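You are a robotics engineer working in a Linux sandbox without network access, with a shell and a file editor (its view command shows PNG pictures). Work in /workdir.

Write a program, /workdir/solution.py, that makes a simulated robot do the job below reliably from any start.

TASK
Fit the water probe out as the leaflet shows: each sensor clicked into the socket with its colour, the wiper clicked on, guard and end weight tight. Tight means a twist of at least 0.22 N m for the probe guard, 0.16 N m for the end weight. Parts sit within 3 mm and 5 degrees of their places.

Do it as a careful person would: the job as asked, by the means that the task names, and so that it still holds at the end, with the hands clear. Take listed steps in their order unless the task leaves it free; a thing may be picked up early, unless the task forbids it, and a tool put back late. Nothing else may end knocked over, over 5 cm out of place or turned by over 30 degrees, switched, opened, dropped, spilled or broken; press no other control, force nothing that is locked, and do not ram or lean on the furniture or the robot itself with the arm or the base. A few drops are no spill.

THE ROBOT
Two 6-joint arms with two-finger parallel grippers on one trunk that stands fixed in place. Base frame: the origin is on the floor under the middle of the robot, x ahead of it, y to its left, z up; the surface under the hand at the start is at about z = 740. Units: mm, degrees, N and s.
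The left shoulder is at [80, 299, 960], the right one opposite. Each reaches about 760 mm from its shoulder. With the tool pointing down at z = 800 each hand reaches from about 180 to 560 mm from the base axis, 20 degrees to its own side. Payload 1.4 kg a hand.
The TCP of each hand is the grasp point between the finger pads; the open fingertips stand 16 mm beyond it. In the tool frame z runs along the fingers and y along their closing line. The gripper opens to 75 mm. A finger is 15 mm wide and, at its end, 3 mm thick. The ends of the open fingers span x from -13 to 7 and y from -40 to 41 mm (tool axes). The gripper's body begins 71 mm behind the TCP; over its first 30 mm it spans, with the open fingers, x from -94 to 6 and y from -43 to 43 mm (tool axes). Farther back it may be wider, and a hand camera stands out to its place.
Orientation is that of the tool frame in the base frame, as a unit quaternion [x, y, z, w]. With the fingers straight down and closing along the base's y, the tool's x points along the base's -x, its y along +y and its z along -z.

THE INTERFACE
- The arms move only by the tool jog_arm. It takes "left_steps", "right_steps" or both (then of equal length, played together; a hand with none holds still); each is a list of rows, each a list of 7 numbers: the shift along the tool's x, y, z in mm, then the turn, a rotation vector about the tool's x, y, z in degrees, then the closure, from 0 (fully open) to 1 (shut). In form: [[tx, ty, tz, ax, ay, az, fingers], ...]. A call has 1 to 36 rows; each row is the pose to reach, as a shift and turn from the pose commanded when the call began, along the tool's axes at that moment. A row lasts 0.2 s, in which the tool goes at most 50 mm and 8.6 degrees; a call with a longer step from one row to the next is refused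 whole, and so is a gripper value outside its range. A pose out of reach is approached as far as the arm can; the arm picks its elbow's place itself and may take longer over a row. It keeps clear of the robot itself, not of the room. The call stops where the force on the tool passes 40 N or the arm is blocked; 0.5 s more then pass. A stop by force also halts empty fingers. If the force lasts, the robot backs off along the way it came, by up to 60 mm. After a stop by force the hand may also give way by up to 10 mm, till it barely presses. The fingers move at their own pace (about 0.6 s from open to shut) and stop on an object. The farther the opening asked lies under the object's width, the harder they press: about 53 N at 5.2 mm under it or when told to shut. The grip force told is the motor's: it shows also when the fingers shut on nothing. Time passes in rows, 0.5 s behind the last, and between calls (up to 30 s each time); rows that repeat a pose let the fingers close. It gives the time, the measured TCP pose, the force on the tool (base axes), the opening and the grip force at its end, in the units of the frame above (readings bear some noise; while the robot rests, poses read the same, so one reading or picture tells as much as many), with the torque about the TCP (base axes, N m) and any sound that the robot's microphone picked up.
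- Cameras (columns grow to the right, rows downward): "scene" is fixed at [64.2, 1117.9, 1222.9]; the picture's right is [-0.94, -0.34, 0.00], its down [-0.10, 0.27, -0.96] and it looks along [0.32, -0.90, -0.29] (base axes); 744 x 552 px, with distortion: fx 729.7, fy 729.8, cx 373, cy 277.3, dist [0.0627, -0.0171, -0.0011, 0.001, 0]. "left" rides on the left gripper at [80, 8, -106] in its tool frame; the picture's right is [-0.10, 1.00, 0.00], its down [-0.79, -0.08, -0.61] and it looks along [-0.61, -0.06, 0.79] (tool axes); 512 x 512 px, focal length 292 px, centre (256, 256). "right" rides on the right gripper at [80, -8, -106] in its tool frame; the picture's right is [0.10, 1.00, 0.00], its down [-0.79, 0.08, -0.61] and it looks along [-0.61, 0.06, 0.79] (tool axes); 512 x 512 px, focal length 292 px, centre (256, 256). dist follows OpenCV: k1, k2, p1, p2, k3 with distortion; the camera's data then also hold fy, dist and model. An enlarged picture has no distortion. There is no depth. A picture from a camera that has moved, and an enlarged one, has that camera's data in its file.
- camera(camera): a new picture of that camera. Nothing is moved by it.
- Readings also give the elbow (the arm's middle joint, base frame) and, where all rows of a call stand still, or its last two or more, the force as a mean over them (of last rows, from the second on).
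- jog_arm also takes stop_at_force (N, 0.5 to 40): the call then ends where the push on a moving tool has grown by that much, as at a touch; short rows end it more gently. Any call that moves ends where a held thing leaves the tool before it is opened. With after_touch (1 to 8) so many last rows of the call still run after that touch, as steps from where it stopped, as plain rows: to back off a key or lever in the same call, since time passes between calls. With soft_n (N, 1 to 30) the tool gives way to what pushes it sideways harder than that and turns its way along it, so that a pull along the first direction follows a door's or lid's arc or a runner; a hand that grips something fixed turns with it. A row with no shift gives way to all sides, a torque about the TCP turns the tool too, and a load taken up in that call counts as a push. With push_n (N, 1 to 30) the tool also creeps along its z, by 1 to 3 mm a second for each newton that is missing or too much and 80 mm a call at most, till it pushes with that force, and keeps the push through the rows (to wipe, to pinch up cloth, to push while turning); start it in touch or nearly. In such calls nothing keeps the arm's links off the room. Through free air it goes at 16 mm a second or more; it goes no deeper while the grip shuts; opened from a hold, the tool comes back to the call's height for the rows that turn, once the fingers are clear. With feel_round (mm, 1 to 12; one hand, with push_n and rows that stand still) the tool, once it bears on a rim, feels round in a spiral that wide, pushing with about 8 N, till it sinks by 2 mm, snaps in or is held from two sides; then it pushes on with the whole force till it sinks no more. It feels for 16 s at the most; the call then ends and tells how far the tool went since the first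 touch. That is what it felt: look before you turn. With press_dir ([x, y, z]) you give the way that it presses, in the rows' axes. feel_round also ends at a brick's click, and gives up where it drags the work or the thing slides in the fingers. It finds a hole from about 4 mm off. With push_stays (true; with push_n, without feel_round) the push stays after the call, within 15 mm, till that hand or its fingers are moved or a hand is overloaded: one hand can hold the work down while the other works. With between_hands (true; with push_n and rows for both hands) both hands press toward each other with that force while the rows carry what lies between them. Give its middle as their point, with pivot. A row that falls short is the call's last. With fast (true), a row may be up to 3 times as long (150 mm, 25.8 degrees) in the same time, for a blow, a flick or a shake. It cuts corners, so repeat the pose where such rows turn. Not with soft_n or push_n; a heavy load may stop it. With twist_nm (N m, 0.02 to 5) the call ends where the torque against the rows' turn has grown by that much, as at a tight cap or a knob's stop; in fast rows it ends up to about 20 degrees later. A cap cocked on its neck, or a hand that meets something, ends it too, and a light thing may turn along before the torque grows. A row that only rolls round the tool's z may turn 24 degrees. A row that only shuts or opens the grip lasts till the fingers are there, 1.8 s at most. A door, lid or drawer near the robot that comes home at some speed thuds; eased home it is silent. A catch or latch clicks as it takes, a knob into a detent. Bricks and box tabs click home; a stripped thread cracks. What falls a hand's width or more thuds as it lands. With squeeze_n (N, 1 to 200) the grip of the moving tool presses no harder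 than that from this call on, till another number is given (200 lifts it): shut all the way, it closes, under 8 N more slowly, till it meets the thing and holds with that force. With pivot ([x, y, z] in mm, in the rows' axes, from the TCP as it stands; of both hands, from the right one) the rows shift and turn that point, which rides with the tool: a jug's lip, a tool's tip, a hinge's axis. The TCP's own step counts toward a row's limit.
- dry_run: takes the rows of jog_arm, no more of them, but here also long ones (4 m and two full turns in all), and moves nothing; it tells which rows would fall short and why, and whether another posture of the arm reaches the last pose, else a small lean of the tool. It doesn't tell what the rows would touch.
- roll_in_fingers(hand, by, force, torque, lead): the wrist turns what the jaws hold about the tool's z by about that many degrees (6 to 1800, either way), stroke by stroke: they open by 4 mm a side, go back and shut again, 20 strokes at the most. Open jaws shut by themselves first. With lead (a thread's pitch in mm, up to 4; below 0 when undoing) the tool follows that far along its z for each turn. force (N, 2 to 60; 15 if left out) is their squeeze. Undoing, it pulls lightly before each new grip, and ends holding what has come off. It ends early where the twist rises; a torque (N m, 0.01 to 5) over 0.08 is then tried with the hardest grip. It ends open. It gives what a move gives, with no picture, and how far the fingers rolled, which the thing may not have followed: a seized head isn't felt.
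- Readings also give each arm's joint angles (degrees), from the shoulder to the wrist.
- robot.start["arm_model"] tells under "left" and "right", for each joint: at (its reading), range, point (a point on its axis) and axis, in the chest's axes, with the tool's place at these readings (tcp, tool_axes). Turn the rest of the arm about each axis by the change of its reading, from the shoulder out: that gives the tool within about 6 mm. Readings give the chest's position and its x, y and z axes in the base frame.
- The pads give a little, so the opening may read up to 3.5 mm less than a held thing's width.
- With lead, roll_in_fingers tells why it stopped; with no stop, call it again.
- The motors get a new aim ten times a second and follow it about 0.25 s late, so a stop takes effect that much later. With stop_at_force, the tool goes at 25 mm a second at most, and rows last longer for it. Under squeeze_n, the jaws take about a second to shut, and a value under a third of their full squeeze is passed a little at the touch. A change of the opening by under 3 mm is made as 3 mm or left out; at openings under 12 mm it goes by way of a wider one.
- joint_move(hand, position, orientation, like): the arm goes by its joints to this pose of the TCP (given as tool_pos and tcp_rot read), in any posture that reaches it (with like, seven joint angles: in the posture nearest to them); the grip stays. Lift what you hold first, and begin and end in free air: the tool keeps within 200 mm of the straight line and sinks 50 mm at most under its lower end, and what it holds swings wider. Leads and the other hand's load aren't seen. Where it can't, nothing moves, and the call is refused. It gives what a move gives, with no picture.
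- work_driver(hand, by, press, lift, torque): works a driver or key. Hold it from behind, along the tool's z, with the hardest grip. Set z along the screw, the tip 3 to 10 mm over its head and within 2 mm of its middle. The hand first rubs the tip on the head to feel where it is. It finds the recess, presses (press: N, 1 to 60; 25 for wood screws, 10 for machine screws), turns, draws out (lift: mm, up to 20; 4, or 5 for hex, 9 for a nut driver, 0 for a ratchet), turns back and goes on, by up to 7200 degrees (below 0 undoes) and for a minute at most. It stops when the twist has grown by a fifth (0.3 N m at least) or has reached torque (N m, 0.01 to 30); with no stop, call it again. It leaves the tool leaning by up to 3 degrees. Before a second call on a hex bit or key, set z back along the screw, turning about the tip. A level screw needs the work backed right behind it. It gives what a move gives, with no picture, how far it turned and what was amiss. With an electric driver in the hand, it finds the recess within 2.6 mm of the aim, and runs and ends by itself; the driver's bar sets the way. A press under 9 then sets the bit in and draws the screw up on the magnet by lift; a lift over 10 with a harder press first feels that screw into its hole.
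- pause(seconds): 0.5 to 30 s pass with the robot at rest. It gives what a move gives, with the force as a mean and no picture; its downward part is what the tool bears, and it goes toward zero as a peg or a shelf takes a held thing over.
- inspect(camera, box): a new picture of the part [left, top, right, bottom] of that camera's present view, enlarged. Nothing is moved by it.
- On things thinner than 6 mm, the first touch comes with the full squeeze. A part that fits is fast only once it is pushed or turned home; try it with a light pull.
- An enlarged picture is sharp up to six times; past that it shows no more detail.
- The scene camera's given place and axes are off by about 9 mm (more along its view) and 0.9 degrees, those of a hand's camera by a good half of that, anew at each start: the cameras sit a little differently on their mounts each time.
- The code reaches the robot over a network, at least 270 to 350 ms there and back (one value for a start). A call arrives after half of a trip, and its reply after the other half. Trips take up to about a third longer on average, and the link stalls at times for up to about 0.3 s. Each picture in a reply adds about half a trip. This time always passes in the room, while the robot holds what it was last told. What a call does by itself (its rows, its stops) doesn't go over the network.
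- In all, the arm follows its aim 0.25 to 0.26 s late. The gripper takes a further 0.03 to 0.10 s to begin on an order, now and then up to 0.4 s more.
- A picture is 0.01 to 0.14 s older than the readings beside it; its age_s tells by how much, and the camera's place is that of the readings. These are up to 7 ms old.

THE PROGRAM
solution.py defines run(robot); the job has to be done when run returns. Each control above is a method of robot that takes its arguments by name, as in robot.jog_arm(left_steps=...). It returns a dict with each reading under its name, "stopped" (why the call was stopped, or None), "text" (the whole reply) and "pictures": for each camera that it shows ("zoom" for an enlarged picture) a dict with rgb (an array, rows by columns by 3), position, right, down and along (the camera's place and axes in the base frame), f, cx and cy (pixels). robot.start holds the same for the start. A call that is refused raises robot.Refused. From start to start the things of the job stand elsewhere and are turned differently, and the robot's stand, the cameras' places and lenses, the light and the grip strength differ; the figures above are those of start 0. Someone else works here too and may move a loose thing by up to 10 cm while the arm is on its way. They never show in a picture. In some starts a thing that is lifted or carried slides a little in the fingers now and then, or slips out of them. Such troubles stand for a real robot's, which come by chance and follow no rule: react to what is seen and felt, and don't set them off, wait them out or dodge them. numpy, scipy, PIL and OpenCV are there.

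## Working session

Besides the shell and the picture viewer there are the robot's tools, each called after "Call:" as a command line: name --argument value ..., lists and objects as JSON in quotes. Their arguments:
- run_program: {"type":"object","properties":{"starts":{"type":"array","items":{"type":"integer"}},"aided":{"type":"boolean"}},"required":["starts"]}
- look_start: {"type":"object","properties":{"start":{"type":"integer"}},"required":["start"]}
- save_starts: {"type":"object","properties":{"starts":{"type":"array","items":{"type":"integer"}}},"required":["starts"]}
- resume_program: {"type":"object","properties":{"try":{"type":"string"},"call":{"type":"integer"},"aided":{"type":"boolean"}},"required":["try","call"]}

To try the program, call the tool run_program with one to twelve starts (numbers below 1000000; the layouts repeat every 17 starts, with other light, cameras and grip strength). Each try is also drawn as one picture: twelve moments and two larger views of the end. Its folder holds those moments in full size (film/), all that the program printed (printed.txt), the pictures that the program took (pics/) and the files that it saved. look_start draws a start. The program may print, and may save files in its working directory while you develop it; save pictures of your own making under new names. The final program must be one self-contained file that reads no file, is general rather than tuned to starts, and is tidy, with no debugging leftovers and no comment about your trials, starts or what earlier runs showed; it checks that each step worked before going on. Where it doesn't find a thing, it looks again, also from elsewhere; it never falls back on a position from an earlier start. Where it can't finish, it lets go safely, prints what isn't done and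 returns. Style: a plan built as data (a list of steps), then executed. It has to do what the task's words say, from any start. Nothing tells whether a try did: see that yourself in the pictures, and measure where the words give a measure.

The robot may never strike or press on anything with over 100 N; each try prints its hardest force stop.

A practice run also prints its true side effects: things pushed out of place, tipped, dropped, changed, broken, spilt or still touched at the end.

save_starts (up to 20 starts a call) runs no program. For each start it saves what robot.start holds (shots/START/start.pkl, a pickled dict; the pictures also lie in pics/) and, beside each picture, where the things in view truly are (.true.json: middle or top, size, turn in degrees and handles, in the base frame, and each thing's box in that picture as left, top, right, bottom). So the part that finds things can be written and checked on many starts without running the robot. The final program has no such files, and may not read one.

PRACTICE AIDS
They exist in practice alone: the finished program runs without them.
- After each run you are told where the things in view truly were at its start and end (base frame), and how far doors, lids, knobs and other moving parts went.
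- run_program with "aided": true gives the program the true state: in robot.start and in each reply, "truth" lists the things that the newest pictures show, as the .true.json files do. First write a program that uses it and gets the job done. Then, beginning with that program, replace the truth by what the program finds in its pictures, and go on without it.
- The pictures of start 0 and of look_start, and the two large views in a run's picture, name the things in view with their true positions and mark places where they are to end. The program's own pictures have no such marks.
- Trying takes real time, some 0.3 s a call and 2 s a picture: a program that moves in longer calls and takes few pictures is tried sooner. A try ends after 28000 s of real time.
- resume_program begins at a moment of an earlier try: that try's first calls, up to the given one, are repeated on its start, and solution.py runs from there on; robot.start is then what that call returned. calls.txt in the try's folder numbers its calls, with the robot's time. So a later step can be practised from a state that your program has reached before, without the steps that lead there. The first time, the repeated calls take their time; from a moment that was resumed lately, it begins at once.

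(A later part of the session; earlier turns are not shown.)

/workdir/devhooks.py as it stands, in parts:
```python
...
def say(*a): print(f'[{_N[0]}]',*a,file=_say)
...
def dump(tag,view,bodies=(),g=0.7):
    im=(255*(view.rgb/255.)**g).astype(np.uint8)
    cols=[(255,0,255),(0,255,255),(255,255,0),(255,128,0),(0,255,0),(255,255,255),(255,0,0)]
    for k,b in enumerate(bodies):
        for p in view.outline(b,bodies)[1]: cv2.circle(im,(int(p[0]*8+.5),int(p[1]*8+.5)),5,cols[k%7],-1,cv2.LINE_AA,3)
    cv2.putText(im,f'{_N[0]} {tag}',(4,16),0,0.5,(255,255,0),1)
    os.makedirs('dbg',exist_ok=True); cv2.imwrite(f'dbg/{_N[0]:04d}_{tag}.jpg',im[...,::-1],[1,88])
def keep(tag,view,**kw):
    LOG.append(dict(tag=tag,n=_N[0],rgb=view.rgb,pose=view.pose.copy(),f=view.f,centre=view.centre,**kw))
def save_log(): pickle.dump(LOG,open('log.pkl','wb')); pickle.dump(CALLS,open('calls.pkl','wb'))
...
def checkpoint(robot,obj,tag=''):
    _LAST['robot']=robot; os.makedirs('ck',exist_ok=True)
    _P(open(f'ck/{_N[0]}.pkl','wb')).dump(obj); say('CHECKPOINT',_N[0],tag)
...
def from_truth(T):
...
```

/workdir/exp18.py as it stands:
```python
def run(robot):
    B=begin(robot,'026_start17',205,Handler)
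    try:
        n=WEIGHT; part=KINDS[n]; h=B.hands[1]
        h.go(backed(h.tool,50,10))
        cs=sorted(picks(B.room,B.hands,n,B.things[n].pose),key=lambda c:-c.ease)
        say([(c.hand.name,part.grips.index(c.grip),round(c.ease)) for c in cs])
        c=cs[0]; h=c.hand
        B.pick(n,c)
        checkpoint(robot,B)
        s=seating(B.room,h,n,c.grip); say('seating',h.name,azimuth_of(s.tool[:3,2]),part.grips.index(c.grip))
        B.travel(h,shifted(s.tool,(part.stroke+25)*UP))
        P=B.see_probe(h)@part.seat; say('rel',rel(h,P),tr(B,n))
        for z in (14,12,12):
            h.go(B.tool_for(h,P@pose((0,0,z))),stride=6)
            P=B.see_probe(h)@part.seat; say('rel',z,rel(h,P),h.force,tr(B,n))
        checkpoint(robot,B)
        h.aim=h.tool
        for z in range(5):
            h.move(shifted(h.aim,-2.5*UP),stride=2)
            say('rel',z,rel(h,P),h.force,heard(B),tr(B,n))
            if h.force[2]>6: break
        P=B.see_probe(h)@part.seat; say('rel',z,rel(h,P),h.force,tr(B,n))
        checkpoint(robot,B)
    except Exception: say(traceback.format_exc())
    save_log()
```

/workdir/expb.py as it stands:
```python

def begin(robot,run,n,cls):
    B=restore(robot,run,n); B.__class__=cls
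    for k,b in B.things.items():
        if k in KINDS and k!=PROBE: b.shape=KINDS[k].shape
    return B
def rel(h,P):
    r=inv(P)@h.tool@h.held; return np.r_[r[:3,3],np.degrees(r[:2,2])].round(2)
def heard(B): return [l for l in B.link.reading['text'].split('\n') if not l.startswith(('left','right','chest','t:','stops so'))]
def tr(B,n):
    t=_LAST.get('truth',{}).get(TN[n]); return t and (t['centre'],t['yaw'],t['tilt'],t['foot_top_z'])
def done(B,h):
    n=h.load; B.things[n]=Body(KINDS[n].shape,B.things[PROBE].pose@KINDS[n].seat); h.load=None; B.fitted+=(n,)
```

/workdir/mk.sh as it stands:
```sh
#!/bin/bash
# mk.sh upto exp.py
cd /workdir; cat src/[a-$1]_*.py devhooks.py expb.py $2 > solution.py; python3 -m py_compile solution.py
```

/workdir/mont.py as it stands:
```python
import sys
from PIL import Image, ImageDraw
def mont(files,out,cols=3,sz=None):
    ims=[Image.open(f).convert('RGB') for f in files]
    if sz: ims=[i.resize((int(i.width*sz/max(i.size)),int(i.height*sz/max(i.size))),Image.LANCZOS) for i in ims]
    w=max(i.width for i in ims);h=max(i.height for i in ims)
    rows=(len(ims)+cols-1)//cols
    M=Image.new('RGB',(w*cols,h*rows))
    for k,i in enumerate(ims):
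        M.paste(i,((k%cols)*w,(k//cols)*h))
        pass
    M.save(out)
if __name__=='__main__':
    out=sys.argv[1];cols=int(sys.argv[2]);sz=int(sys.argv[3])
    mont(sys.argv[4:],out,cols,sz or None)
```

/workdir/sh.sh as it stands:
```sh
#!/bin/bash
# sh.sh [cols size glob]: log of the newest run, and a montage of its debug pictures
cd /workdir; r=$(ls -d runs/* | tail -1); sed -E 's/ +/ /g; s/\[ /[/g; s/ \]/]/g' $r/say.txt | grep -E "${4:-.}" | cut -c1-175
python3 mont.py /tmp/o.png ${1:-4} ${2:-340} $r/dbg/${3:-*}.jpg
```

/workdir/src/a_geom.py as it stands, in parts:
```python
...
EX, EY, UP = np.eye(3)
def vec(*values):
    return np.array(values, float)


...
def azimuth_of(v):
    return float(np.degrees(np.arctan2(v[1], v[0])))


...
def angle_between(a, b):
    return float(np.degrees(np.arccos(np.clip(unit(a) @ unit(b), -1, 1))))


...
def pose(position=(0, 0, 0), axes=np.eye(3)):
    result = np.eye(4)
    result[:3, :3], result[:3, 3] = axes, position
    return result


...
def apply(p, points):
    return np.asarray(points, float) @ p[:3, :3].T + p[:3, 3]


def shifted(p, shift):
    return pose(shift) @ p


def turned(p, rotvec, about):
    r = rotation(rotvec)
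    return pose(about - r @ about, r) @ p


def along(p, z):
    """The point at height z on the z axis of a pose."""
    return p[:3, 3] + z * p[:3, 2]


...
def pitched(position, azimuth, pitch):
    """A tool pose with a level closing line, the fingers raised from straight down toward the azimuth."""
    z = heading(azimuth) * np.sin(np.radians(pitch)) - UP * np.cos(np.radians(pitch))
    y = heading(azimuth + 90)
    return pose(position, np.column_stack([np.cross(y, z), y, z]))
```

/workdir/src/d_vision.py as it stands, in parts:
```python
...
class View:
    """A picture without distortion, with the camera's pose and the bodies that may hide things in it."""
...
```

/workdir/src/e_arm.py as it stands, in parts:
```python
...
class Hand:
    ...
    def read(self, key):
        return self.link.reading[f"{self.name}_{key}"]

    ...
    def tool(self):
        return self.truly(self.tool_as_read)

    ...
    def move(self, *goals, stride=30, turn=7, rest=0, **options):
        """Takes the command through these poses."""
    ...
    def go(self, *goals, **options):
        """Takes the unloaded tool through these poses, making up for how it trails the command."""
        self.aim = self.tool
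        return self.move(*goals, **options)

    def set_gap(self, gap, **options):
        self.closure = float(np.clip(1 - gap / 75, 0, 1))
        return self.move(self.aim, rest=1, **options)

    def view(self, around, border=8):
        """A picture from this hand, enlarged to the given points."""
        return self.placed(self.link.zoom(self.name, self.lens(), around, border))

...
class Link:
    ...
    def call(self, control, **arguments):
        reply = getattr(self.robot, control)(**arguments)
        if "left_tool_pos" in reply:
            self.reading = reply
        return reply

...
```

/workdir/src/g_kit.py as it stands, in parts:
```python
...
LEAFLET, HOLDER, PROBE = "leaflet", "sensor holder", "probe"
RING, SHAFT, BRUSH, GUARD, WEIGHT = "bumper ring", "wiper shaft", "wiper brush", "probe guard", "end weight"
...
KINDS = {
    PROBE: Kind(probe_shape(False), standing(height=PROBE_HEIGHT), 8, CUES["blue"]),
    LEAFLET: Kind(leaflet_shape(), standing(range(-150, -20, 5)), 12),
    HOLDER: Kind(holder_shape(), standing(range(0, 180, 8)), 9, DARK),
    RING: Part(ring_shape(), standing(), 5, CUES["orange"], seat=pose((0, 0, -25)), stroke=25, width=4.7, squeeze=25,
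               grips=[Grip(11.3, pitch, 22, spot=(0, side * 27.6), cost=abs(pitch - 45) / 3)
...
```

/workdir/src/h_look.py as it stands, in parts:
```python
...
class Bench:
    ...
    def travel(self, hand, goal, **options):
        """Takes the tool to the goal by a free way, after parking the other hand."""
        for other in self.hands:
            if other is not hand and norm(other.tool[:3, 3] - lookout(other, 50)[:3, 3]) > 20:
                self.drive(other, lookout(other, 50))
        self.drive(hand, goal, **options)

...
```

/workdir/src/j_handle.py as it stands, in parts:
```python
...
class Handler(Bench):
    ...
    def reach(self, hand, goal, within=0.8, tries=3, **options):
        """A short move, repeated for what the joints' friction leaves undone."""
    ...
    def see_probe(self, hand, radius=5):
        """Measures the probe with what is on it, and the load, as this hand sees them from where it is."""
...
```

View /tmp/o.png

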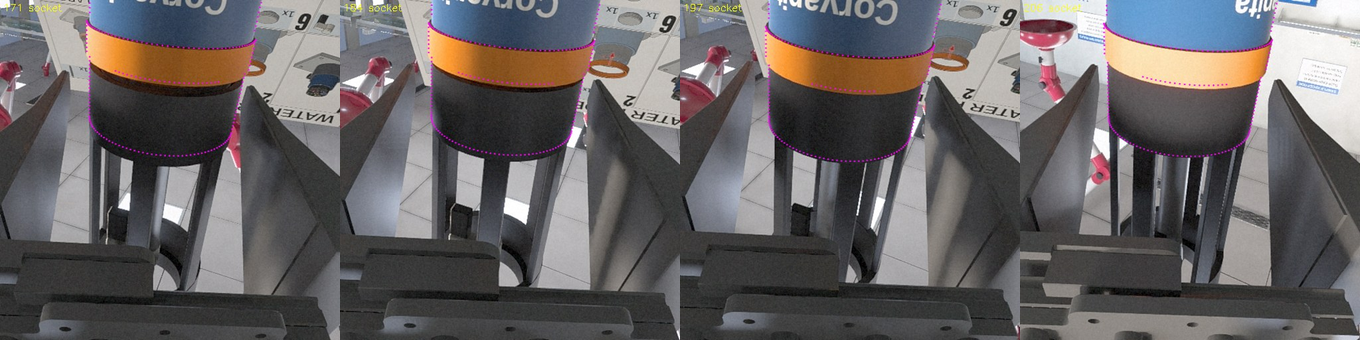

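```bash
cd /workdir && sed -i 's/,205,/,206,/' exp18.py && ./mk.sh j exp18.py
```

```text
(no output)
```

Call:
resume_program --try "026_start17" --call 206 --aided true

```text
start 17: the program ran to its end; ended at 383 s after 25 calls; force stops 0; side effects: wj end weight is still touched; picture: runs/029_start17/film.png
truly, at the start (base frame, mm): bumper ring middle [564.0, 150.0, 745.0], turned 98.0 degrees; green oxygen sensor middle [425.0, 318.0, 783.0], turned -117.0 degrees; blue acidity sensor middle [409.0, 286.0, 783.0], turned -117.0 degrees; yellow turbidity sensor middle [392.0, 254.0, 783.0], turned -117.0 degrees; red conductivity sensor middle [376.0, 222.0, 783.0], turned -117.0 degrees; wiper shaft middle [360.0, 190.0, 795.0], turned -117.0 degrees; wiper brush middle [338.0, 148.0, 780.0], turned -117.0 degrees; probe guard middle [498.0, -343.0, 769.0], turned -101.0 degrees; end weight middle [432.0, -19.0, 750.0], turned 49.0 degrees; sensor holder middle [382.0, 234.0, 765.0], turned -117.0 degrees; funnel lid middle [535.0, 505.0, 753.0], turned -90.0 degrees; silicone bung middle [470.0, 565.0, 753.0], turned -90.0 degrees
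truly, at the end (base frame, mm): bumper ring middle [510.0, 10.0, 830.0], turned 94.0 degrees; green oxygen sensor middle [425.0, 318.0, 783.0], turned -117.0 degrees; blue acidity sensor middle [409.0, 286.0, 783.0], turned -117.0 degrees; yellow turbidity sensor middle [393.0, 254.0, 783.0], turned -117.0 degrees; red conductivity sensor middle [376.0, 222.0, 783.0], turned -117.0 degrees; wiper shaft middle [510.0, 10.0, 889.0], turned -137.0 degrees; wiper brush middle [510.0, 3.0, 931.0], turned -93.0 degrees; probe guard middle [510.0, 10.0, 902.0], turned -149.0 degrees; end weight middle [510.0, 10.0, 977.0], turned 50.0 degrees; probe leaflet middle [806.0, -15.0, 873.0], turned -101.0 degrees; sensor holder middle [383.0, 234.0, 765.0], turned -117.0 degrees; silicone bung middle [470.0, 565.0, 753.0], turned -90.0 degrees
```

```bash
cd /workdir && ./sh.sh 4 340
```

```text
[207] r t353.2 [492.48 -41.35 863.52] n2 err [0.23 -1.18 -2.07] [-0.07 -0.24 0.27] F[1.0, -0.1, 0.7] T[-0.11, 0.04, -0.1] gap 75.1/0.0 
[207] [('right', 0, 30), ('left', 0, 30), ('left', 1, 29), ('right', 1, 29), ('right', 2, 28), ('left', 2, 27)]
[208] r t355.5 [399.02 -44.02 825.83] n6 err [-1.39 0.55 0.26] [0.15 -0.01 0.49] F[-1.4, -2.8, 0.3] T[0.05, -0.06, 0.08] gap 75.1/0.1 
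[209] look end weight 0.84 [433.69 -22.89 740.98] [1.69 -3.89 0.98] [-0.03 0.25 0.01]
[210] r t357.8 [414.03 -39.54 782.89] n2 err [0.36 -0.3 1.3] [-0. -0.18 -0.39] F[-3.7, -3.3, 3.6] T[0.02, -0.03, -0.04] gap 75.1/0.0 
[211] look end weight 0.72 [434.93 -25.45 740.12] [1.24 -2.55 -0.86] [-0.03 0.03 0.]
[212] r t360.0 [428.6 -29.46 767.29] n3 err [0.3 -0.3 1.55] [0.24 -0.27 0.28] F[-1.6, -2.0, 1.4] T[-0.02, -0.04, 0.07] gap 75.1/0.1 
[213] r t361.1 [428.82 -29.24 764.66] n1 err [0.53 -0.08 -1.07] [-0.16 0.15 0.05] F[-2.1, -2.3, 3.0] T[0.01, -0.02, 0.04] gap 75.1/0.1 
[214] r t362.1 [428.82 -29.14 764.86] n1 err [0.53 0.02 -0.87] [-0.16 0.15 0.05] F[-1.1, -2.1, 1.3] T[-0.02, -0.02, 0.01] gap 75.1/0.0 
[215] r t364.0 [428.04 -28.62 764.54] n2 err [-0.25 0.54 -1.19] [0.03 0.46 0.03] F[0.2, -0.7, 0.1] T[0.01, 0.01, -0.01] gap 55.1/52.9 {'squeeze_n': 200} 
[215] gripped 55.1 [0.84 0.59 0.85]
[216] r t365.7 [421.41 -34.39 797.19] n4 err [-6.63 -5.76 -7.35] [-1.36 1.66 0.04] F[-0.2, 0.1, -7.5] T[0.03, -0.07, -0.05] gap 55.1/52.8 
[217] load 0.86 [-1.36 -0.28 0.58] [-0.01 -0.69 -0.36]
[217] CHECKPOINT 217 
[217] seating right 29.771170408007336 0
[218] r t369.7 [503.79 -2.21 1021.68] n12 err [-5.96 -4.13 3.71] [-0.13 0.02 -0.28] F[-9.1, -4.9, -6.9] T[0.0, 0.02, 0.01] gap 55.1/52.7 
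[219] see probe 0.73 [1.72 -1.28 1.86] [0.13 -0.1 -0.]
[219] load 0.96 [-0.25 -0.2 0.3] [0.11 -0.21 -0.04]
[219] rel [-2.21 5.71 36.62 0.12 0.84] ([506.0, 9.0, 1006.0], 51.0, 1, [995.0, 1017.0])
[220] r t372.1 [509.22 -0.1 999.33] n4 err [-0.68 -0.08 0.15] [-0.33 -0.1 -0.01] F[0.7, 0.7, -1.8] T[-0.08, 0.07, -0.02] gap 55.1/52.4 
[221] see probe 0.66 [1.64 -1.24 1.45] [0.14 -0.1 -0.]
[221] load 0.98 [0.14 0.02 -0.15] [-0.02 0.14 -0.01]
[221] rel 14 [-0.32 0.73 14.56 0.4 -0.02] [0.7 0.7 -1.8] ([511.0, 11.0, 984.0], 51.0, 0, [973.0, 995.0])
[222] r t374.0 [510.12 0.1 997.24] n1 err [0.18 0.04 0.49] [-0.08 0. -0.13] F[-0.6, 0.6, -1.0] T[-0.07, 0.05, 0.01] gap 55.1/52.8 
[223] see probe 0.65 [1.67 -1.31 2.17] [0.16 -0.16 -0.]
[223] load 0.96 [0.14 -0. -0.18] [-0.08 0.01 -0.05]
[223] rel 12 [-0. -0.07 11.78 0.1 -0.08] [-0.6 0.6 -1.] ([512.0, 11.0, 981.0], 51.0, 0, [971.0, 992.0])
[224] r t375.7 [510.03 1.31 996.62] n1 err [0.02 1.25 -0.82] [0.13 0.25 0.25] F[2.0, 0.1, -2.3] T[-0.05, 0.04, 0.01] gap 55.1/52.4 
[225] see probe 0.64 [1.53 -0.5 2.47] [0.14 -0.08 -0.]
[225] load 0.96 [0.06 0.02 -0.11] [-0.03 0.03 0.01]
[225] rel 12 [0.44 0.23 10.89 -0.16 -0.21] [2. 0.1 -2.3] ([512.0, 12.0, 980.0], 51.0, 0, [970.0, 991.0])
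[225] CHECKPOINT 225 
[226] r t377.8 [510.13 0.8 994.12] n2 err [0.1 -0.51 -0.] [0.04 0.01 -0.1] F[2.0, 1.1, 0.4] T[-0.06, 0.05, -0.03] gap 55.1/53.6 
[226] rel 0 [-0.07 0.13 8.39 -0.2 -0.22] [2. 1.1 0.4] [] ([512.0, 12.0, 979.0], 51.0, 0, [968.0, 989.0])
[227] r t378.9 [510.21 0.49 993.24] n2 err [0.18 -0.82 1.62] [0.11 -0.23 -0.1] F[5.3, 3.7, 2.5] T[-0.07, 0.09, -0.02] gap 55.1/53.0 
[227] rel 1 [-0.35 -0.05 7.55 -0.27 0.02] [5.3 3.7 2.5] [] ([512.0, 12.0, 978.0], 51.0, 0, [967.0, 989.0])
[228] r t380.2 [510.41 0.68 992.54] n2 err [0.38 -0.62 3.42] [0.24 -0.31 -0.07] F[-0.3, 0.6, 3.3] T[0.01, 0.0, 0.01] gap 55.1/53.0 
[228] rel 2 [-0.1 -0.27 6.87 -0.4 0.1] [-0.3 0.6 3.3] [] ([512.0, 12.0, 978.0], 51.0, 0, [967.0, 989.0])
[229] r t381.5 [510.3 1.08 991.55] n2 err [0.27 -0.22 4.93] [0.38 -0.42 -0.01] F[-3.1, -1.6, 4.8] T[0.03, -0.04, 0.02] gap 55.1/53.1 
[229] rel 3 [0.36 -0.21 5.9 -0.54 0.21] [-3.1 -1.6 4.8] [] ([512.0, 11.0, 978.0], 51.0, 1, [967.0, 988.0])
[230] r t382.7 [508.52 -0.11 990.12] n2 err [-1.52 -1.42 6.] [0.04 -0.14 0.01] F[2.2, 0.3, 7.4] T[-0.14, 0.1, 0.04] gap 55.1/53.5 
[230] rel 4 [-0.98 1.69 4.42 -0.2 -0.07] [2.2 0.3 7.4] [] ([510.0, 10.0, 977.0], 50.0, 0, [966.0, 987.0])
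[231] see probe 0.61 [0.86 -0.59 -0.09] [0.06 0.13 -0.]
[231] load 0.99 [0.23 0.02 -0.39] [0.05 0.2 -0.18]
[231] rel 4 [-1.23 1.84 7.07 -0.03 0.04] [2.2 0.3 7.4] ([510.0, 10.0, 977.0], 50.0, 0, [966.0, 987.0])
[231] CHECKPOINT 231 
```

View /tmp/o.png

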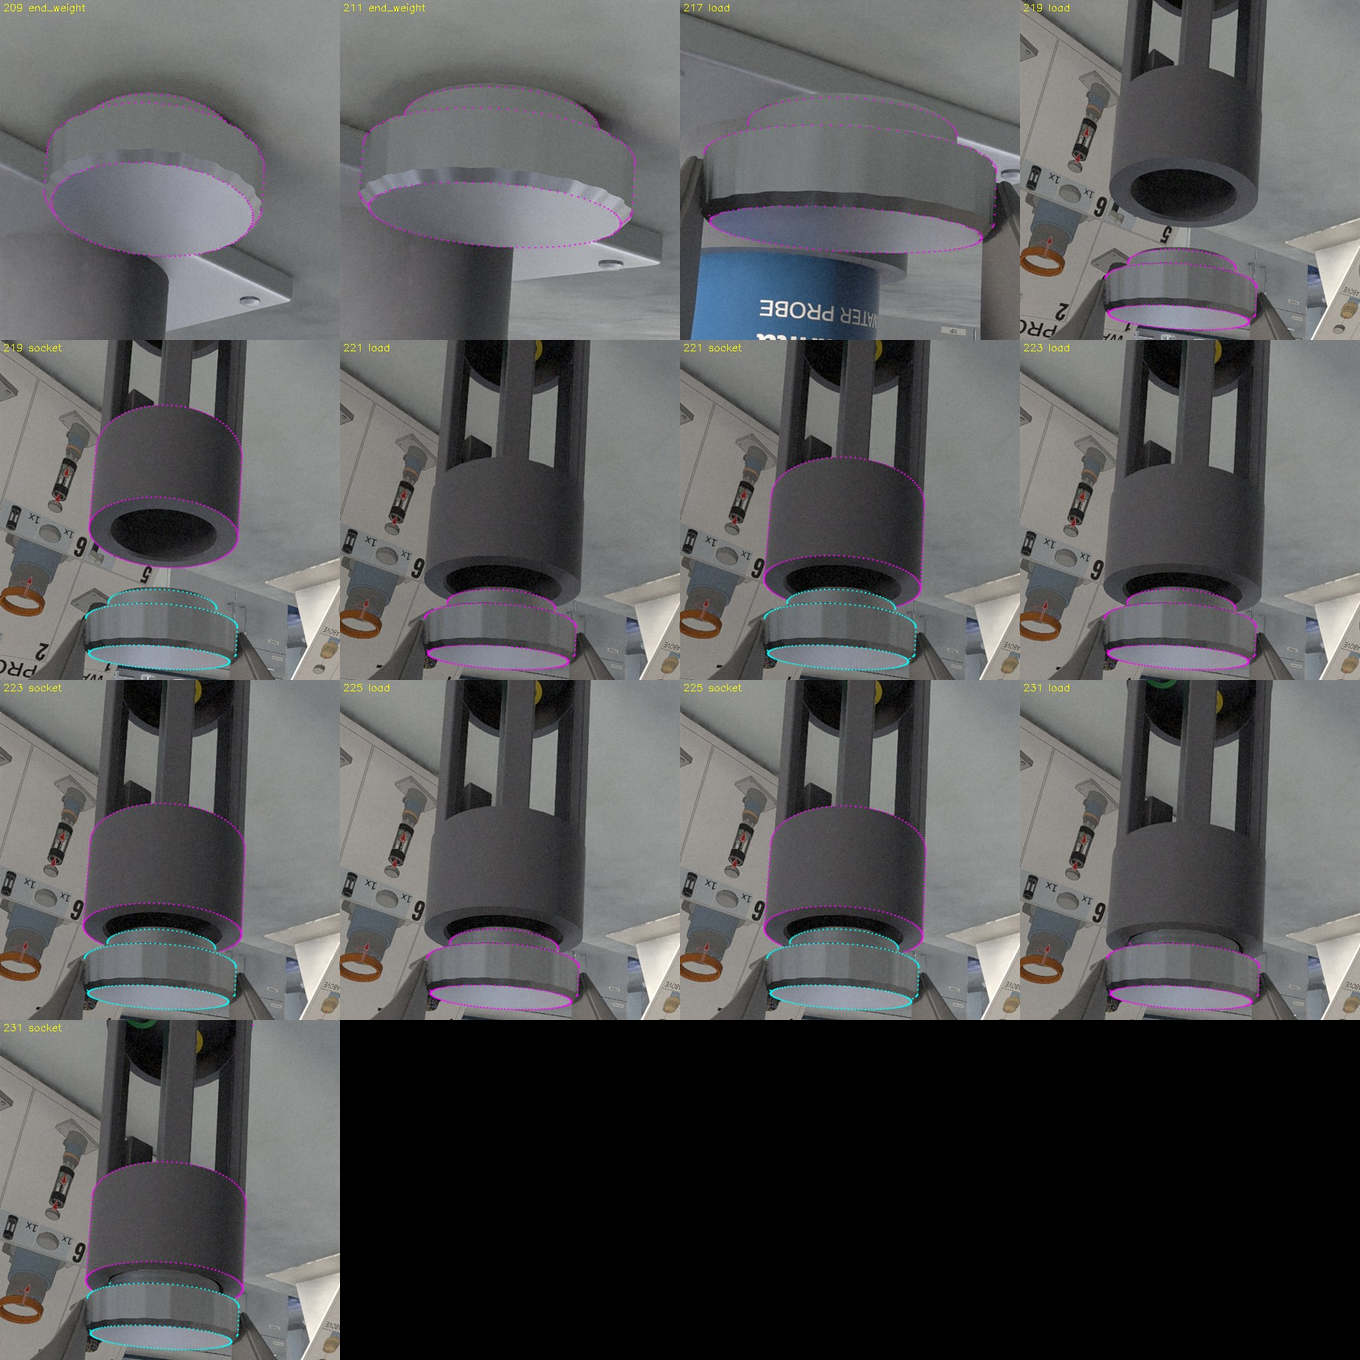

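```bash
cd /workdir && cat > exp19.py <<'E'
def run(robot):
    B=begin(robot,'029_start17',231,Handler)
    try:
        n=WEIGHT; part=KINDS[n]; h=B.hands[1]
        c=along(h.tool@h.held,0)
        h.move(shifted(h.aim,2*UP))
        st=h.move(*[turned(h.aim,-a*UP,c) for a in range(8,50,8)],turn=8.2); say('first',st,tr(B,n),heard(B))
        h.aim=h.tool; h.set_gap(75); say(tr(B,n)); h.load=None
        P=B.see_probe(h)
        def at(a,z=0): return pitched(P[:3,3]+(109.4+17+z)*UP,a,70)@pose((-1,0,-8))
        z=6
        for k in range(16):
            h.closure=0; h.go(*[at(a,z) for a in np.linspace(azimuth_of(h.tool[:3,2]),80,14)[1:]],turn=8.4,rest=1)
            if k%3==0:
                v=h.view(apply(P,[(x,y,z) for x in(-30,30) for y in(-30,30) for z in (80,138)])); keep('w',v,P=P,T=_LAST['truth']); dump('w',v)
            checkpoint(robot,B)
            h.aim=h.tool; h.set_gap(0,squeeze_n=22); c=P[:3,3]
            st=h.move(*[shifted(turned(h.aim,-a*UP,c),-a/360*2*UP) for a in range(8,105,8)],turn=8.2,twist_nm=0.25); say('stroke',h.gap,azimuth_of(h.tool[:3,2]).__round__(),h.read('wrist_torque'),tr(B,n),heard(B))
            h.aim=h.tool; h.set_gap(75); z=max(z-0.5,1.5)
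            if st: break
        v=h.view(apply(P,[(x,y,z) for x in(-30,30) for y in(-30,30) for z in (80,138)])); keep('w',v,P=P,T=_LAST['truth']); dump('w',v)
        checkpoint(robot,B)
    except Exception: say(traceback.format_exc())
    save_log()
E
./mk.sh j exp19.py
```

```text
(no output)
```

Call:
resume_program --try "029_start17" --call 231 --aided true

```text
start 17: the program ran to its end; ended at 390 s after 5 calls; force stops 0; side effects: none; picture: runs/030_start17/film.png
truly, at the start (base frame, mm): bumper ring middle [564.0, 150.0, 745.0], turned 98.0 degrees; green oxygen sensor middle [425.0, 318.0, 783.0], turned -117.0 degrees; blue acidity sensor middle [409.0, 286.0, 783.0], turned -117.0 degrees; yellow turbidity sensor middle [392.0, 254.0, 783.0], turned -117.0 degrees; red conductivity sensor middle [376.0, 222.0, 783.0], turned -117.0 degrees; wiper shaft middle [360.0, 190.0, 795.0], turned -117.0 degrees; wiper brush middle [338.0, 148.0, 780.0], turned -117.0 degrees; probe guard middle [498.0, -343.0, 769.0], turned -101.0 degrees; end weight middle [432.0, -19.0, 750.0], turned 49.0 degrees; sensor holder middle [382.0, 234.0, 765.0], turned -117.0 degrees; funnel lid middle [535.0, 505.0, 753.0], turned -90.0 degrees; silicone bung middle [470.0, 565.0, 753.0], turned -90.0 degrees
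truly, at the end (base frame, mm): bumper ring middle [510.0, 10.0, 830.0], turned 94.0 degrees; green oxygen sensor middle [425.0, 318.0, 783.0], turned -117.0 degrees; blue acidity sensor middle [409.0, 286.0, 783.0], turned -117.0 degrees; yellow turbidity sensor middle [393.0, 254.0, 783.0], turned -117.0 degrees; red conductivity sensor middle [376.0, 222.0, 783.0], turned -117.0 degrees; wiper shaft middle [510.0, 10.0, 889.0], turned -137.0 degrees; wiper brush middle [510.0, 3.0, 931.0], turned -93.0 degrees; probe guard middle [510.0, 10.0, 902.0], turned -149.0 degrees; end weight middle [510.0, 10.0, 976.0], turned 3.0 degrees; probe leaflet middle [806.0, -15.0, 873.0], turned -101.0 degrees; sensor holder middle [383.0, 234.0, 765.0], turned -117.0 degrees; silicone bung middle [470.0, 565.0, 753.0], turned -90.0 degrees
```

```bash
cd /workdir && ./sh.sh 4 340 '*_w' 'stroke|first|see|^\[[0-9]+\] \(|Error|line|CHECK'
```

```text
[233] first None ([510.0, 10.0, 976.0], 3.0, 0, [966.0, 987.0]) []
[234] ([510.0, 10.0, 976.0], 3.0, 0, [966.0, 987.0])
[235] see probe 0.44 [0.13 -1.29 1.68] [0.16 0.05 -0.]
 File "solution.py", line 1415, in run
 File "solution.py", line 780, in go
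 File "solution.py", line 772, in move
 stopped = self.send(path[first:first + 36], **options)
 File "solution.py", line 762, in send
 File "solution.py", line 1341, in _call
 File "solution.py", line 828, in call
  File "/workdir/mont.py", line 15, in <module>
    mont(sys.argv[4:],out,cols,sz or None)
    ~~~~^^^^^^^^^^^^^^^^^^^^^^^^^^^^^^^^^^
  File "/workdir/mont.py", line 4, in mont
    ims=[Image.open(f).convert('RGB') for f in files]
         ~~~~~~~~~~^^^
    fp = builtins.open(filename, "rb")
FileNotFoundError: [Errno 2] No such file or directory: 'runs/030_start17/dbg/*_w.jpg'
```

View /tmp/o.png

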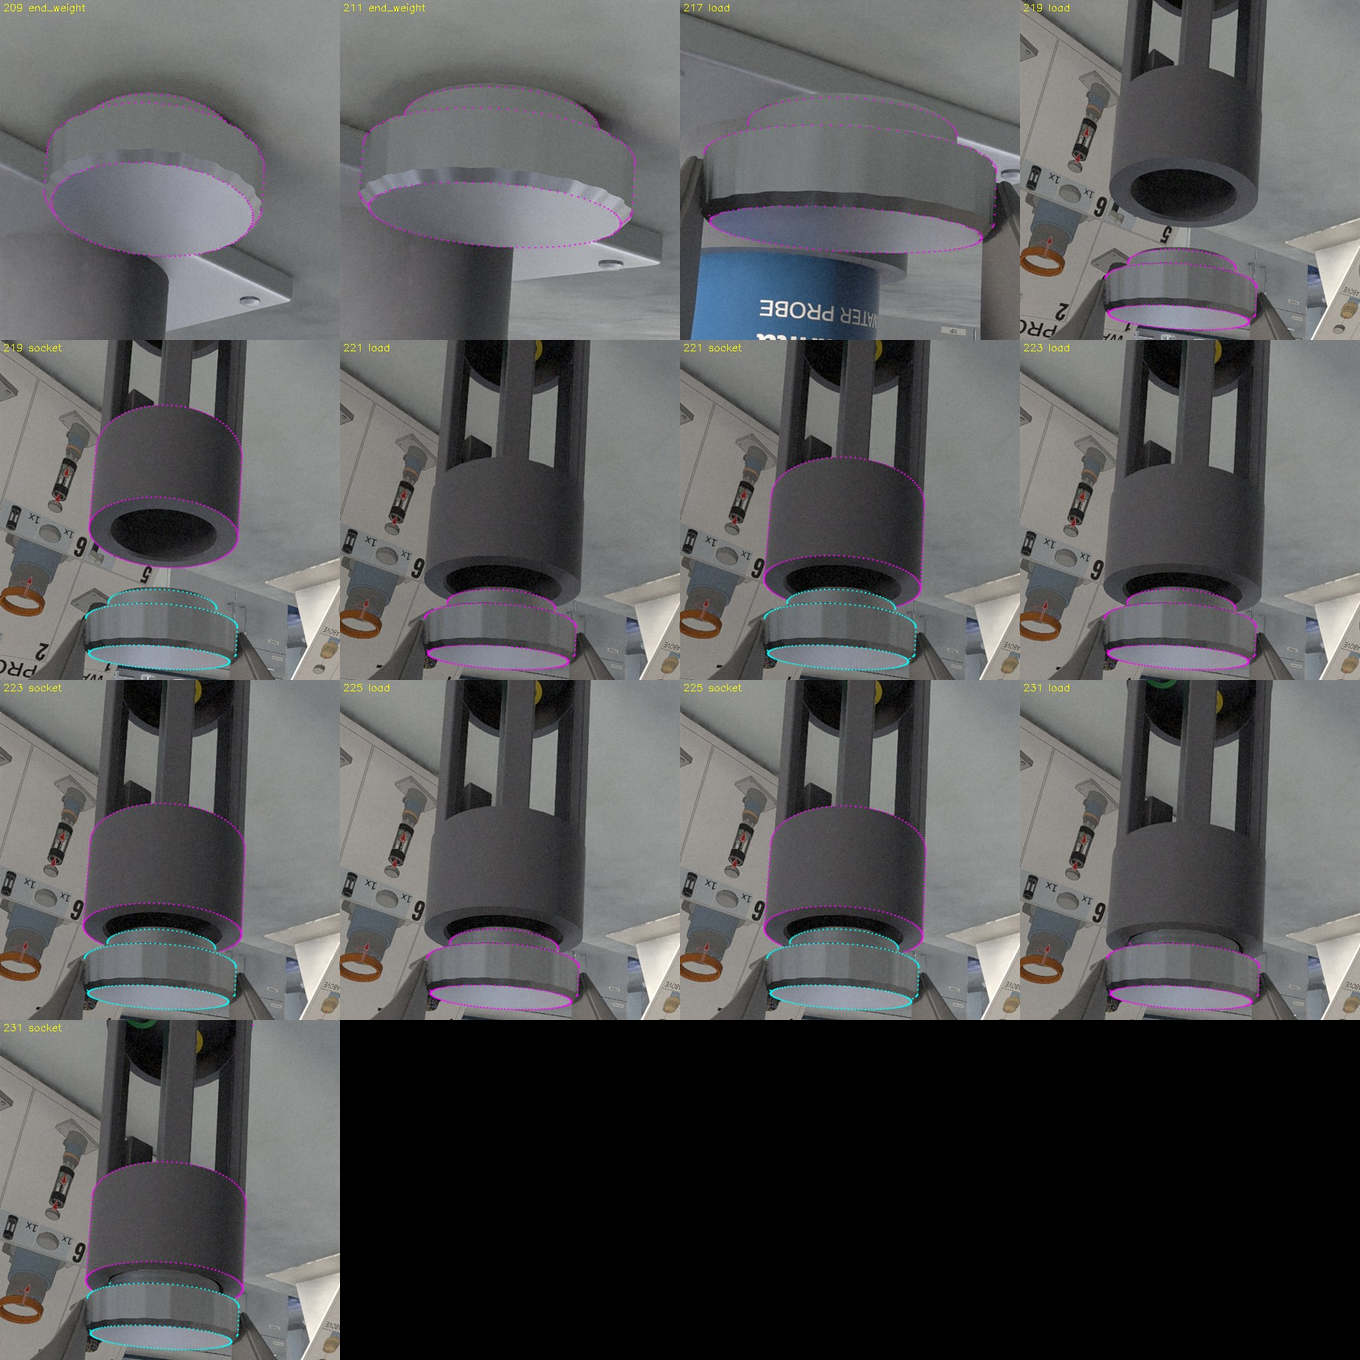

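```bash
cd /workdir && grep -E "REFUSED" runs/030_start17/say.txt | cut -c1-300; sed -i 's#^python3 mont.py#rm -f /tmp/o.png; ls $r/dbg/${3:-*}.jpg >/dev/null 2>\&1 \&\& python3 mont.py#' sh.sh; sed -i 's/turn=8.4/turn=8/' exp19.py; ./mk.sh j exp19.py
```

```text
[235] REFUSED jog_arm row 3 steps farther than a row can; nothing moved
```

```bash
cd /workdir && sed -i 's/turn=8,/turn=7.5,/; s/range(8,105,8)/np.arange(7.4,105,7.4)/; s/turn=8.2,twist/turn=7.5,twist/' exp19.py; ./mk.sh j exp19.py
```

```text
(no output)
```

Call:
resume_program --try "029_start17" --call 231 --aided true

```text
start 17: the program ran to its end; ended at 544 s after 53 calls; force stops 0; side effects: none; picture: runs/031_start17/film.png
truly, at the start (base frame, mm): bumper ring middle [564.0, 150.0, 745.0], turned 98.0 degrees; green oxygen sensor middle [425.0, 318.0, 783.0], turned -117.0 degrees; blue acidity sensor middle [409.0, 286.0, 783.0], turned -117.0 degrees; yellow turbidity sensor middle [392.0, 254.0, 783.0], turned -117.0 degrees; red conductivity sensor middle [376.0, 222.0, 783.0], turned -117.0 degrees; wiper shaft middle [360.0, 190.0, 795.0], turned -117.0 degrees; wiper brush middle [338.0, 148.0, 780.0], turned -117.0 degrees; probe guard middle [498.0, -343.0, 769.0], turned -101.0 degrees; end weight middle [432.0, -19.0, 750.0], turned 49.0 degrees; sensor holder middle [382.0, 234.0, 765.0], turned -117.0 degrees; funnel lid middle [535.0, 505.0, 753.0], turned -90.0 degrees; silicone bung middle [470.0, 565.0, 753.0], turned -90.0 degrees
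truly, at the end (base frame, mm): bumper ring middle [510.0, 10.0, 830.0], turned 94.0 degrees; green oxygen sensor middle [425.0, 318.0, 783.0], turned -117.0 degrees; blue acidity sensor middle [409.0, 286.0, 783.0], turned -117.0 degrees; yellow turbidity sensor middle [393.0, 254.0, 783.0], turned -117.0 degrees; red conductivity sensor middle [376.0, 222.0, 783.0], turned -117.0 degrees; wiper shaft middle [510.0, 10.0, 889.0], turned -137.0 degrees; wiper brush middle [510.0, 3.0, 931.0], turned -93.0 degrees; probe guard middle [510.0, 10.0, 902.0], turned -149.0 degrees; end weight middle [510.0, 10.0, 971.0], turned 54.0 degrees; probe leaflet middle [806.0, -15.0, 873.0], turned -101.0 degrees; sensor holder middle [383.0, 234.0, 765.0], turned -117.0 degrees; silicone bung middle [470.0, 565.0, 753.0], turned -90.0 degrees
```

```bash
cd /workdir && ./sh.sh 4 340 '*_w' 'stroke|first|see|^\[[0-9]+\] \(|Error|REFU|CHECK'
```

```text
[233] first None ([510.0, 10.0, 976.0], 3.0, 0, [966.0, 987.0]) []
[234] ([510.0, 10.0, 976.0], 3.0, 0, [966.0, 987.0])
[235] see probe 0.48 [0.14 -1.16 1.5] [0.24 0.09 -0.]
[237] CHECKPOINT 237 
[239] stroke 54.8 -21 [-0.22, 0.1, 0.13] ([510.0, 10.0, 976.0], -100.0, 0, [965.0, 986.0]) []
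[241] CHECKPOINT 241 
[243] stroke 55.5 -24 [0.44, -0.12, 0.05] ([510.0, 10.0, 975.0], 157.0, 0, [965.0, 986.0]) []
[245] CHECKPOINT 245 
[247] stroke 54.8 -23 [0.21, -0.04, 0.06] ([510.0, 10.0, 975.0], 55.0, 0, [964.0, 985.0]) []
[250] CHECKPOINT 250 
[252] stroke 55.5 -23 [-0.03, 0.13, 0.13] ([510.0, 10.0, 974.0], -48.0, 0, [964.0, 985.0]) []
[254] CHECKPOINT 254 
[256] stroke 55.1 -24 [0.09, -0.09, 0.06] ([510.0, 10.0, 973.0], -151.0, 0, [963.0, 984.0]) []
[258] CHECKPOINT 258 
[260] stroke 55.1 -23 [0.03, 0.02, 0.02] ([510.0, 10.0, 973.0], 106.0, 0, [962.0, 983.0]) []
[263] CHECKPOINT 263 
[265] stroke 55.5 -24 [0.23, -0.1, 0.08] ([510.0, 10.0, 972.0], 3.0, 0, [962.0, 983.0]) []
[267] CHECKPOINT 267 
[269] stroke 54.8 -24 [0.28, -0.18, 0.06] ([510.0, 10.0, 972.0], -101.0, 0, [961.0, 982.0]) []
[271] CHECKPOINT 271 
[273] stroke 55.5 -23 [-0.04, -0.03, 0.14] ([510.0, 10.0, 971.0], 156.0, 0, [961.0, 982.0]) []
[276] CHECKPOINT 276 
[278] stroke 54.8 -24 [-0.01, -0.05, 0.3] ([510.0, 10.0, 971.0], 56.0, 0, [960.0, 981.0]) []
[280] CHECKPOINT 280 
[282] stroke 55.5 72 [0.0, -0.21, -0.31] ([510.0, 10.0, 971.0], 54.0, 0, [960.0, 981.0]) ['stopped in row 3 (right hand): the torque grew by the amount asked; the commanded po
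[284] CHECKPOINT 284 
```

View /tmp/o.png

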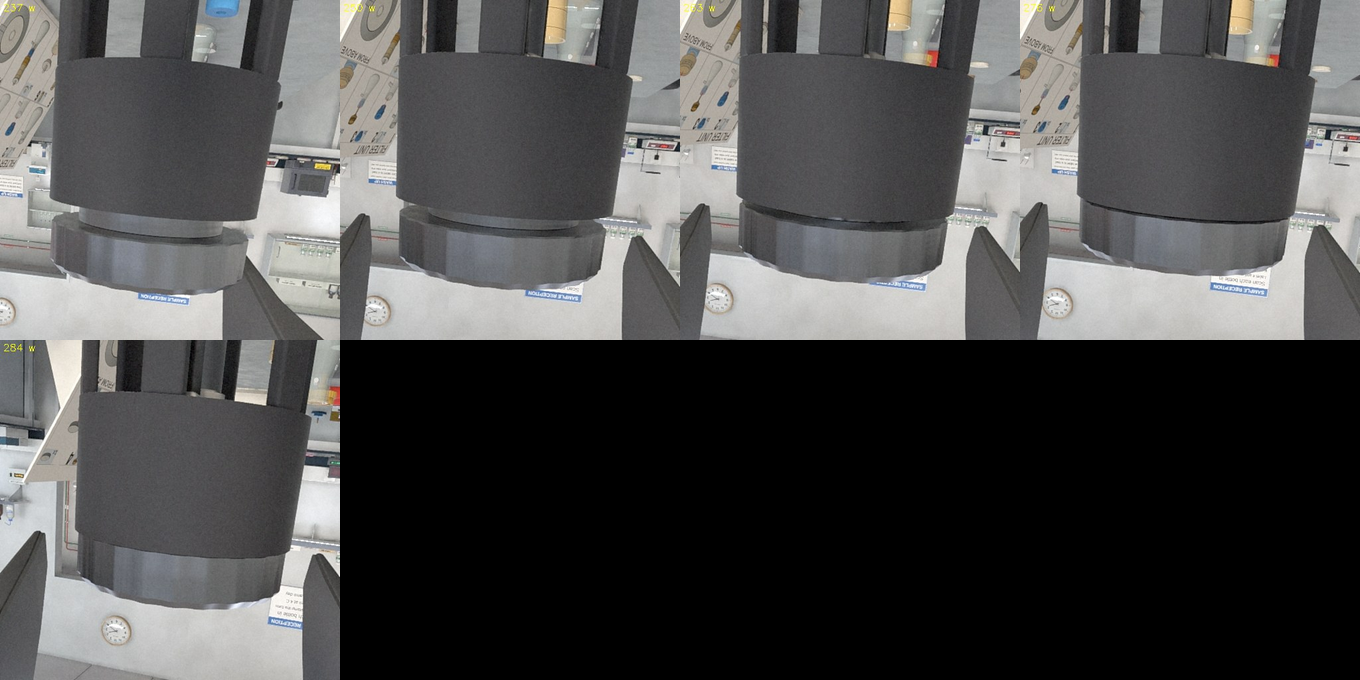

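```bash
cd /workdir && cat > exp17.py <<'E'
def run(robot):
    B=begin(robot,'031_start17',280,Handler)
    try:
        n=WEIGHT; part=KINDS[n]; h=B.hands[1]
        P=B.things[PROBE].pose
        h.aim=h.tool; h.set_gap(0,squeeze_n=200); c=along(h.tool,8)
        for k in range(14):
            st=h.move(turned(h.aim,-2*UP,c),turn=1,rest=2); print(k,round(azimuth_of(h.aim[:3,2]),1),round(azimuth_of(h.tool[:3,2]),1),h.force,h.read('wrist_torque'),tr(B,n)[1],tr(B,GUARD)[1],heard(B),file=_say)
    except Exception: say(traceback.format_exc())
    save_log()
E
./mk.sh j exp17.py; grep -E "^\[(23[4-9]|24[0-6])\]   r" runs/031_start17/say.txt | cut -c1-150
```

```text
[234]   r t388.5 [507.03   7.15 991.51] n2 err [-1.09  0.61  0.49] [0.03 0.1  0.25] F[-0.5, 0.8, -0.5] T[-0.04, -0.01, 0.04] gap 75.1/0.2  right hand 
[236]   r t393.4 [525.58   1.03 991.31] n17 err [10.23  3.5   3.73] [-0.06 -0.21 -0.64] F[-4.4, 0.2, -0.7] T[0.0, 0.01, 0.0] gap 75.1/0.1  
[238]   r t396.4 [518.19   2.75 989.58] n2 err [-7.39  1.72 -1.73] [0.41 2.37 1.82] F[-5.1, -0.8, 0.1] T[0.1, -0.03, 0.09] gap 54.8/21.2 {'squeeze_n':
[239]   r t400.1 [514.17   5.1  989.85] n14 err [ 3.15  8.39 -0.88] [ 2.15 -0.3   2.15] F[-1.1, -5.0, -0.5] T[-0.22, 0.1, 0.13] gap 54.8/20.4 {'twist_
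[240]   r t401.5 [511.41  -2.77 990.02] n2 err [-2.76 -7.87  0.17] [-1.89  0.65 -1.36] F[-2.4, -4.2, -0.1] T[0.04, 0.01, 0.05] gap 74.7/0.0  
[241]   r t407.8 [514.86  -3.39 986.86] n27 err [-0.49 -0.92 -0.21] [-0.01 -0.25 -0.45] F[-4.1, -1.1, -1.6] T[-0.01, -0.01, -0.02] gap 74.7/0.0  
[242]   r t410.1 [514.96  -3.19 986.67] n2 err [ 0.1   0.2  -0.19] [-0.07 -0.06 -0.05] F[-0.2, -0.6, -0.3] T[0.02, 0.07, 0.1] gap 55.5/19.2 {'squeeze_
[243]   r t413.9 [508.57   8.2  986.35] n14 err [-0.67  0.04  0.06] [0.09 0.13 0.06] F[-8.1, -11.1, 0.1] T[0.44, -0.12, 0.05] gap 55.5/19.5 {'twist_nm
[244]   r t415.8 [508.68   7.71 986.85] n2 err [ 0.11 -0.49  0.5 ] [ 0.13 -0.03 -0.18] F[-1.0, 0.0, 0.5] T[0.0, -0.01, -0.02] gap 74.7/0.0  
[245]   r t422.0 [515.77  -1.89 986.21] n27 err [ 0.42  0.58 -0.37] [-0.44 -0.31 -0.02] F[-4.6, -1.7, -0.5] T[0.01, -0.02, -0.02] gap 74.7/0.1  
[246]   r t424.3 [515.78  -1.67 985.85] n2 err [ 0.    0.22 -0.36] [0.02 0.4  0.28] F[2.1, -0.1, 1.0] T[-0.03, 0.0, 0.0] gap 54.8/19.8 {'squeeze_n': 2
```

Call:
resume_program --try "031_start17" --call 280 --aided true

```text
start 17: the program ran to its end; ended at 566 s after 15 calls; force stops 0; side effects: wj end weight is still touched; picture: runs/032_start17/film.png
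truly, at the start (base frame, mm): bumper ring middle [564.0, 150.0, 745.0], turned 98.0 degrees; green oxygen sensor middle [425.0, 318.0, 783.0], turned -117.0 degrees; blue acidity sensor middle [409.0, 286.0, 783.0], turned -117.0 degrees; yellow turbidity sensor middle [392.0, 254.0, 783.0], turned -117.0 degrees; red conductivity sensor middle [376.0, 222.0, 783.0], turned -117.0 degrees; wiper shaft middle [360.0, 190.0, 795.0], turned -117.0 degrees; wiper brush middle [338.0, 148.0, 780.0], turned -117.0 degrees; probe guard middle [498.0, -343.0, 769.0], turned -101.0 degrees; end weight middle [432.0, -19.0, 750.0], turned 49.0 degrees; sensor holder middle [382.0, 234.0, 765.0], turned -117.0 degrees; funnel lid middle [535.0, 505.0, 753.0], turned -90.0 degrees; silicone bung middle [470.0, 565.0, 753.0], turned -90.0 degrees
truly, at the end (base frame, mm): bumper ring middle [510.0, 10.0, 830.0], turned 94.0 degrees; green oxygen sensor middle [425.0, 318.0, 783.0], turned -117.0 degrees; blue acidity sensor middle [409.0, 286.0, 783.0], turned -117.0 degrees; yellow turbidity sensor middle [393.0, 254.0, 783.0], turned -117.0 degrees; red conductivity sensor middle [376.0, 222.0, 783.0], turned -117.0 degrees; wiper shaft middle [510.0, 10.0, 889.0], turned -137.0 degrees; wiper brush middle [510.0, 3.0, 931.0], turned -93.0 degrees; probe guard middle [510.0, 10.0, 902.0], turned -153.0 degrees; end weight middle [510.0, 10.0, 971.0], turned 46.0 degrees; probe leaflet middle [806.0, -15.0, 873.0], turned -101.0 degrees; sensor holder middle [383.0, 234.0, 765.0], turned -117.0 degrees; silicone bung middle [470.0, 565.0, 753.0], turned -90.0 degrees
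```

```bash
cd /workdir && grep -v '^\[' $(ls -d runs/* | tail -1)/say.txt | cut -c1-140
```

```text
0 76.5 77.9 [5.6 0.8 1.4] [-0.06, -0.01, 0.22] 55.0 -149.0 []
1 74.5 75.8 [5.6 0.4 0.9] [0.07, 0.04, 0.31] 53.0 -149.0 []
2 72.5 74.2 [3.7 1.3 0.9] [0.03, -0.02, 0.29] 51.0 -149.0 []
3 70.5 72.1 [9.1 1.5 0.1] [0.16, 0.32, 0.67] 49.0 -150.0 []
4 68.5 70.4 [ 7.9  0.8 -0.2] [0.1, 0.2, 0.68] 49.0 -150.0 []
5 66.5 68.7 [ 5.2 -0.2  0.3] [0.05, 0.05, 0.58] 49.0 -151.0 []
6 64.5 66.8 [ 4.1 -0.8 -0.4] [0.03, -0.06, 0.59] 49.0 -151.0 []
7 62.5 64.8 [ 4.6  0.4 -0.7] [-0.02, -0.1, 0.54] 49.0 -151.0 []
8 60.5 62.2 [-2.  -1.7  0.3] [-0.02, -0.37, 0.16] 49.0 -151.0 []
9 58.5 60.5 [ 5.  -0.3  0.9] [0.03, 0.17, 0.57] 49.0 -151.0 []
10 56.5 58.6 [ 6.5  0.7 -0.1] [0.17, 0.33, 0.88] 48.0 -151.0 []
11 54.5 57.2 [ 4.2 -1.8 -0.7] [0.24, 0.01, 0.94] 48.0 -152.0 []
12 52.5 55.3 [ 6.9 -2.2  0.5] [0.12, 0.11, 0.88] 47.0 -153.0 []
13 50.5 53.1 [10.7  0.4 -0.3] [0.16, 0.38, 1.11] 46.0 -153.0 []
```

```bash
cd /workdir && cat > exp20.py <<'E'
def run(robot):
    B=begin(robot,'013_start17',26,Handler)
    try:
        B.things.update(from_truth(pickle.load(open('/workdir/runs/013_start17/log.pkl','rb'))[-1]['T']))
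        h=B.hands[1]; h.closure=1
        for p in (30,52,56,60,70):
            g=pitched(vec(560,-150,740+75),17,p)
            B.travel(h,g); B.reach(h,g)
            h.aim=h.tool; z0=h.tool[2,3]
            low=16*np.cos(np.radians(p))+6*np.sin(np.radians(p))
            st=h.move(shifted(h.aim,(740+low-3-z0)*UP),stride=3,stop_at_force=5)
            t=h.tool; pp=angle_between(t[:3,2],-UP)
            say('PITCH',p,round(pp,1),'z',round(t[2,3]-740,1),'tip',round(16*np.cos(np.radians(pp))+6*np.sin(np.radians(pp)),1),'cam',round(84*np.sin(np.radians(pp))-111*np.cos(np.radians(pp)),1),h.force,h.read('wrist_torque'),st)
            v=View(B.link.call('camera',camera='scene')['pictures']['scene']) if 0 else None
            h.go(shifted(h.tool,40*UP))
    except Exception: say(traceback.format_exc())
    save_log()
E
./mk.sh j exp20.py
```

```text
(no output)
```

Call:
resume_program --try "013_start17" --call 26 --aided true

```text
start 17: the program ran to its end; ended at 77 s after 25 calls; force stops 0; side effects: none; picture: runs/033_start17/film.png
truly, at the start (base frame, mm): bumper ring middle [564.0, 150.0, 745.0], turned 98.0 degrees; green oxygen sensor middle [425.0, 318.0, 783.0], turned -117.0 degrees; blue acidity sensor middle [409.0, 286.0, 783.0], turned -117.0 degrees; yellow turbidity sensor middle [392.0, 254.0, 783.0], turned -117.0 degrees; red conductivity sensor middle [376.0, 222.0, 783.0], turned -117.0 degrees; wiper shaft middle [360.0, 190.0, 795.0], turned -117.0 degrees; wiper brush middle [338.0, 148.0, 780.0], turned -117.0 degrees; probe guard middle [498.0, -343.0, 769.0], turned -101.0 degrees; end weight middle [432.0, -19.0, 750.0], turned 49.0 degrees; sensor holder middle [382.0, 234.0, 765.0], turned -117.0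 degrees; funnel lid middle [535.0, 505.0, 753.0], turned -90.0 degrees; silicone bung middle [470.0, 565.0, 753.0], turned -90.0 degrees
truly, at the end (base frame, mm): bumper ring middle [564.0, 150.0, 745.0], turned 98.0 degrees; green oxygen sensor middle [425.0, 318.0, 783.0], turned -117.0 degrees; blue acidity sensor middle [409.0, 286.0, 783.0], turned -117.0 degrees; yellow turbidity sensor middle [392.0, 254.0, 783.0], turned -117.0 degrees; red conductivity sensor middle [376.0, 222.0, 783.0], turned -117.0 degrees; wiper shaft middle [360.0, 190.0, 795.0], turned -117.0 degrees; wiper brush middle [338.0, 148.0, 780.0], turned -117.0 degrees; probe guard middle [498.0, -343.0, 769.0], turned -101.0 degrees; end weight middle [432.0, -19.0, 750.0], turned 49.0 degrees; probe leaflet middle [806.0, -15.0, 873.0], turned -101.0 degrees; sensor holder middle [382.0, 234.0, 765.0], turned -117.0 degrees; silicone bung middle [470.0, 565.0, 753.0], turned -90.0 degrees
```

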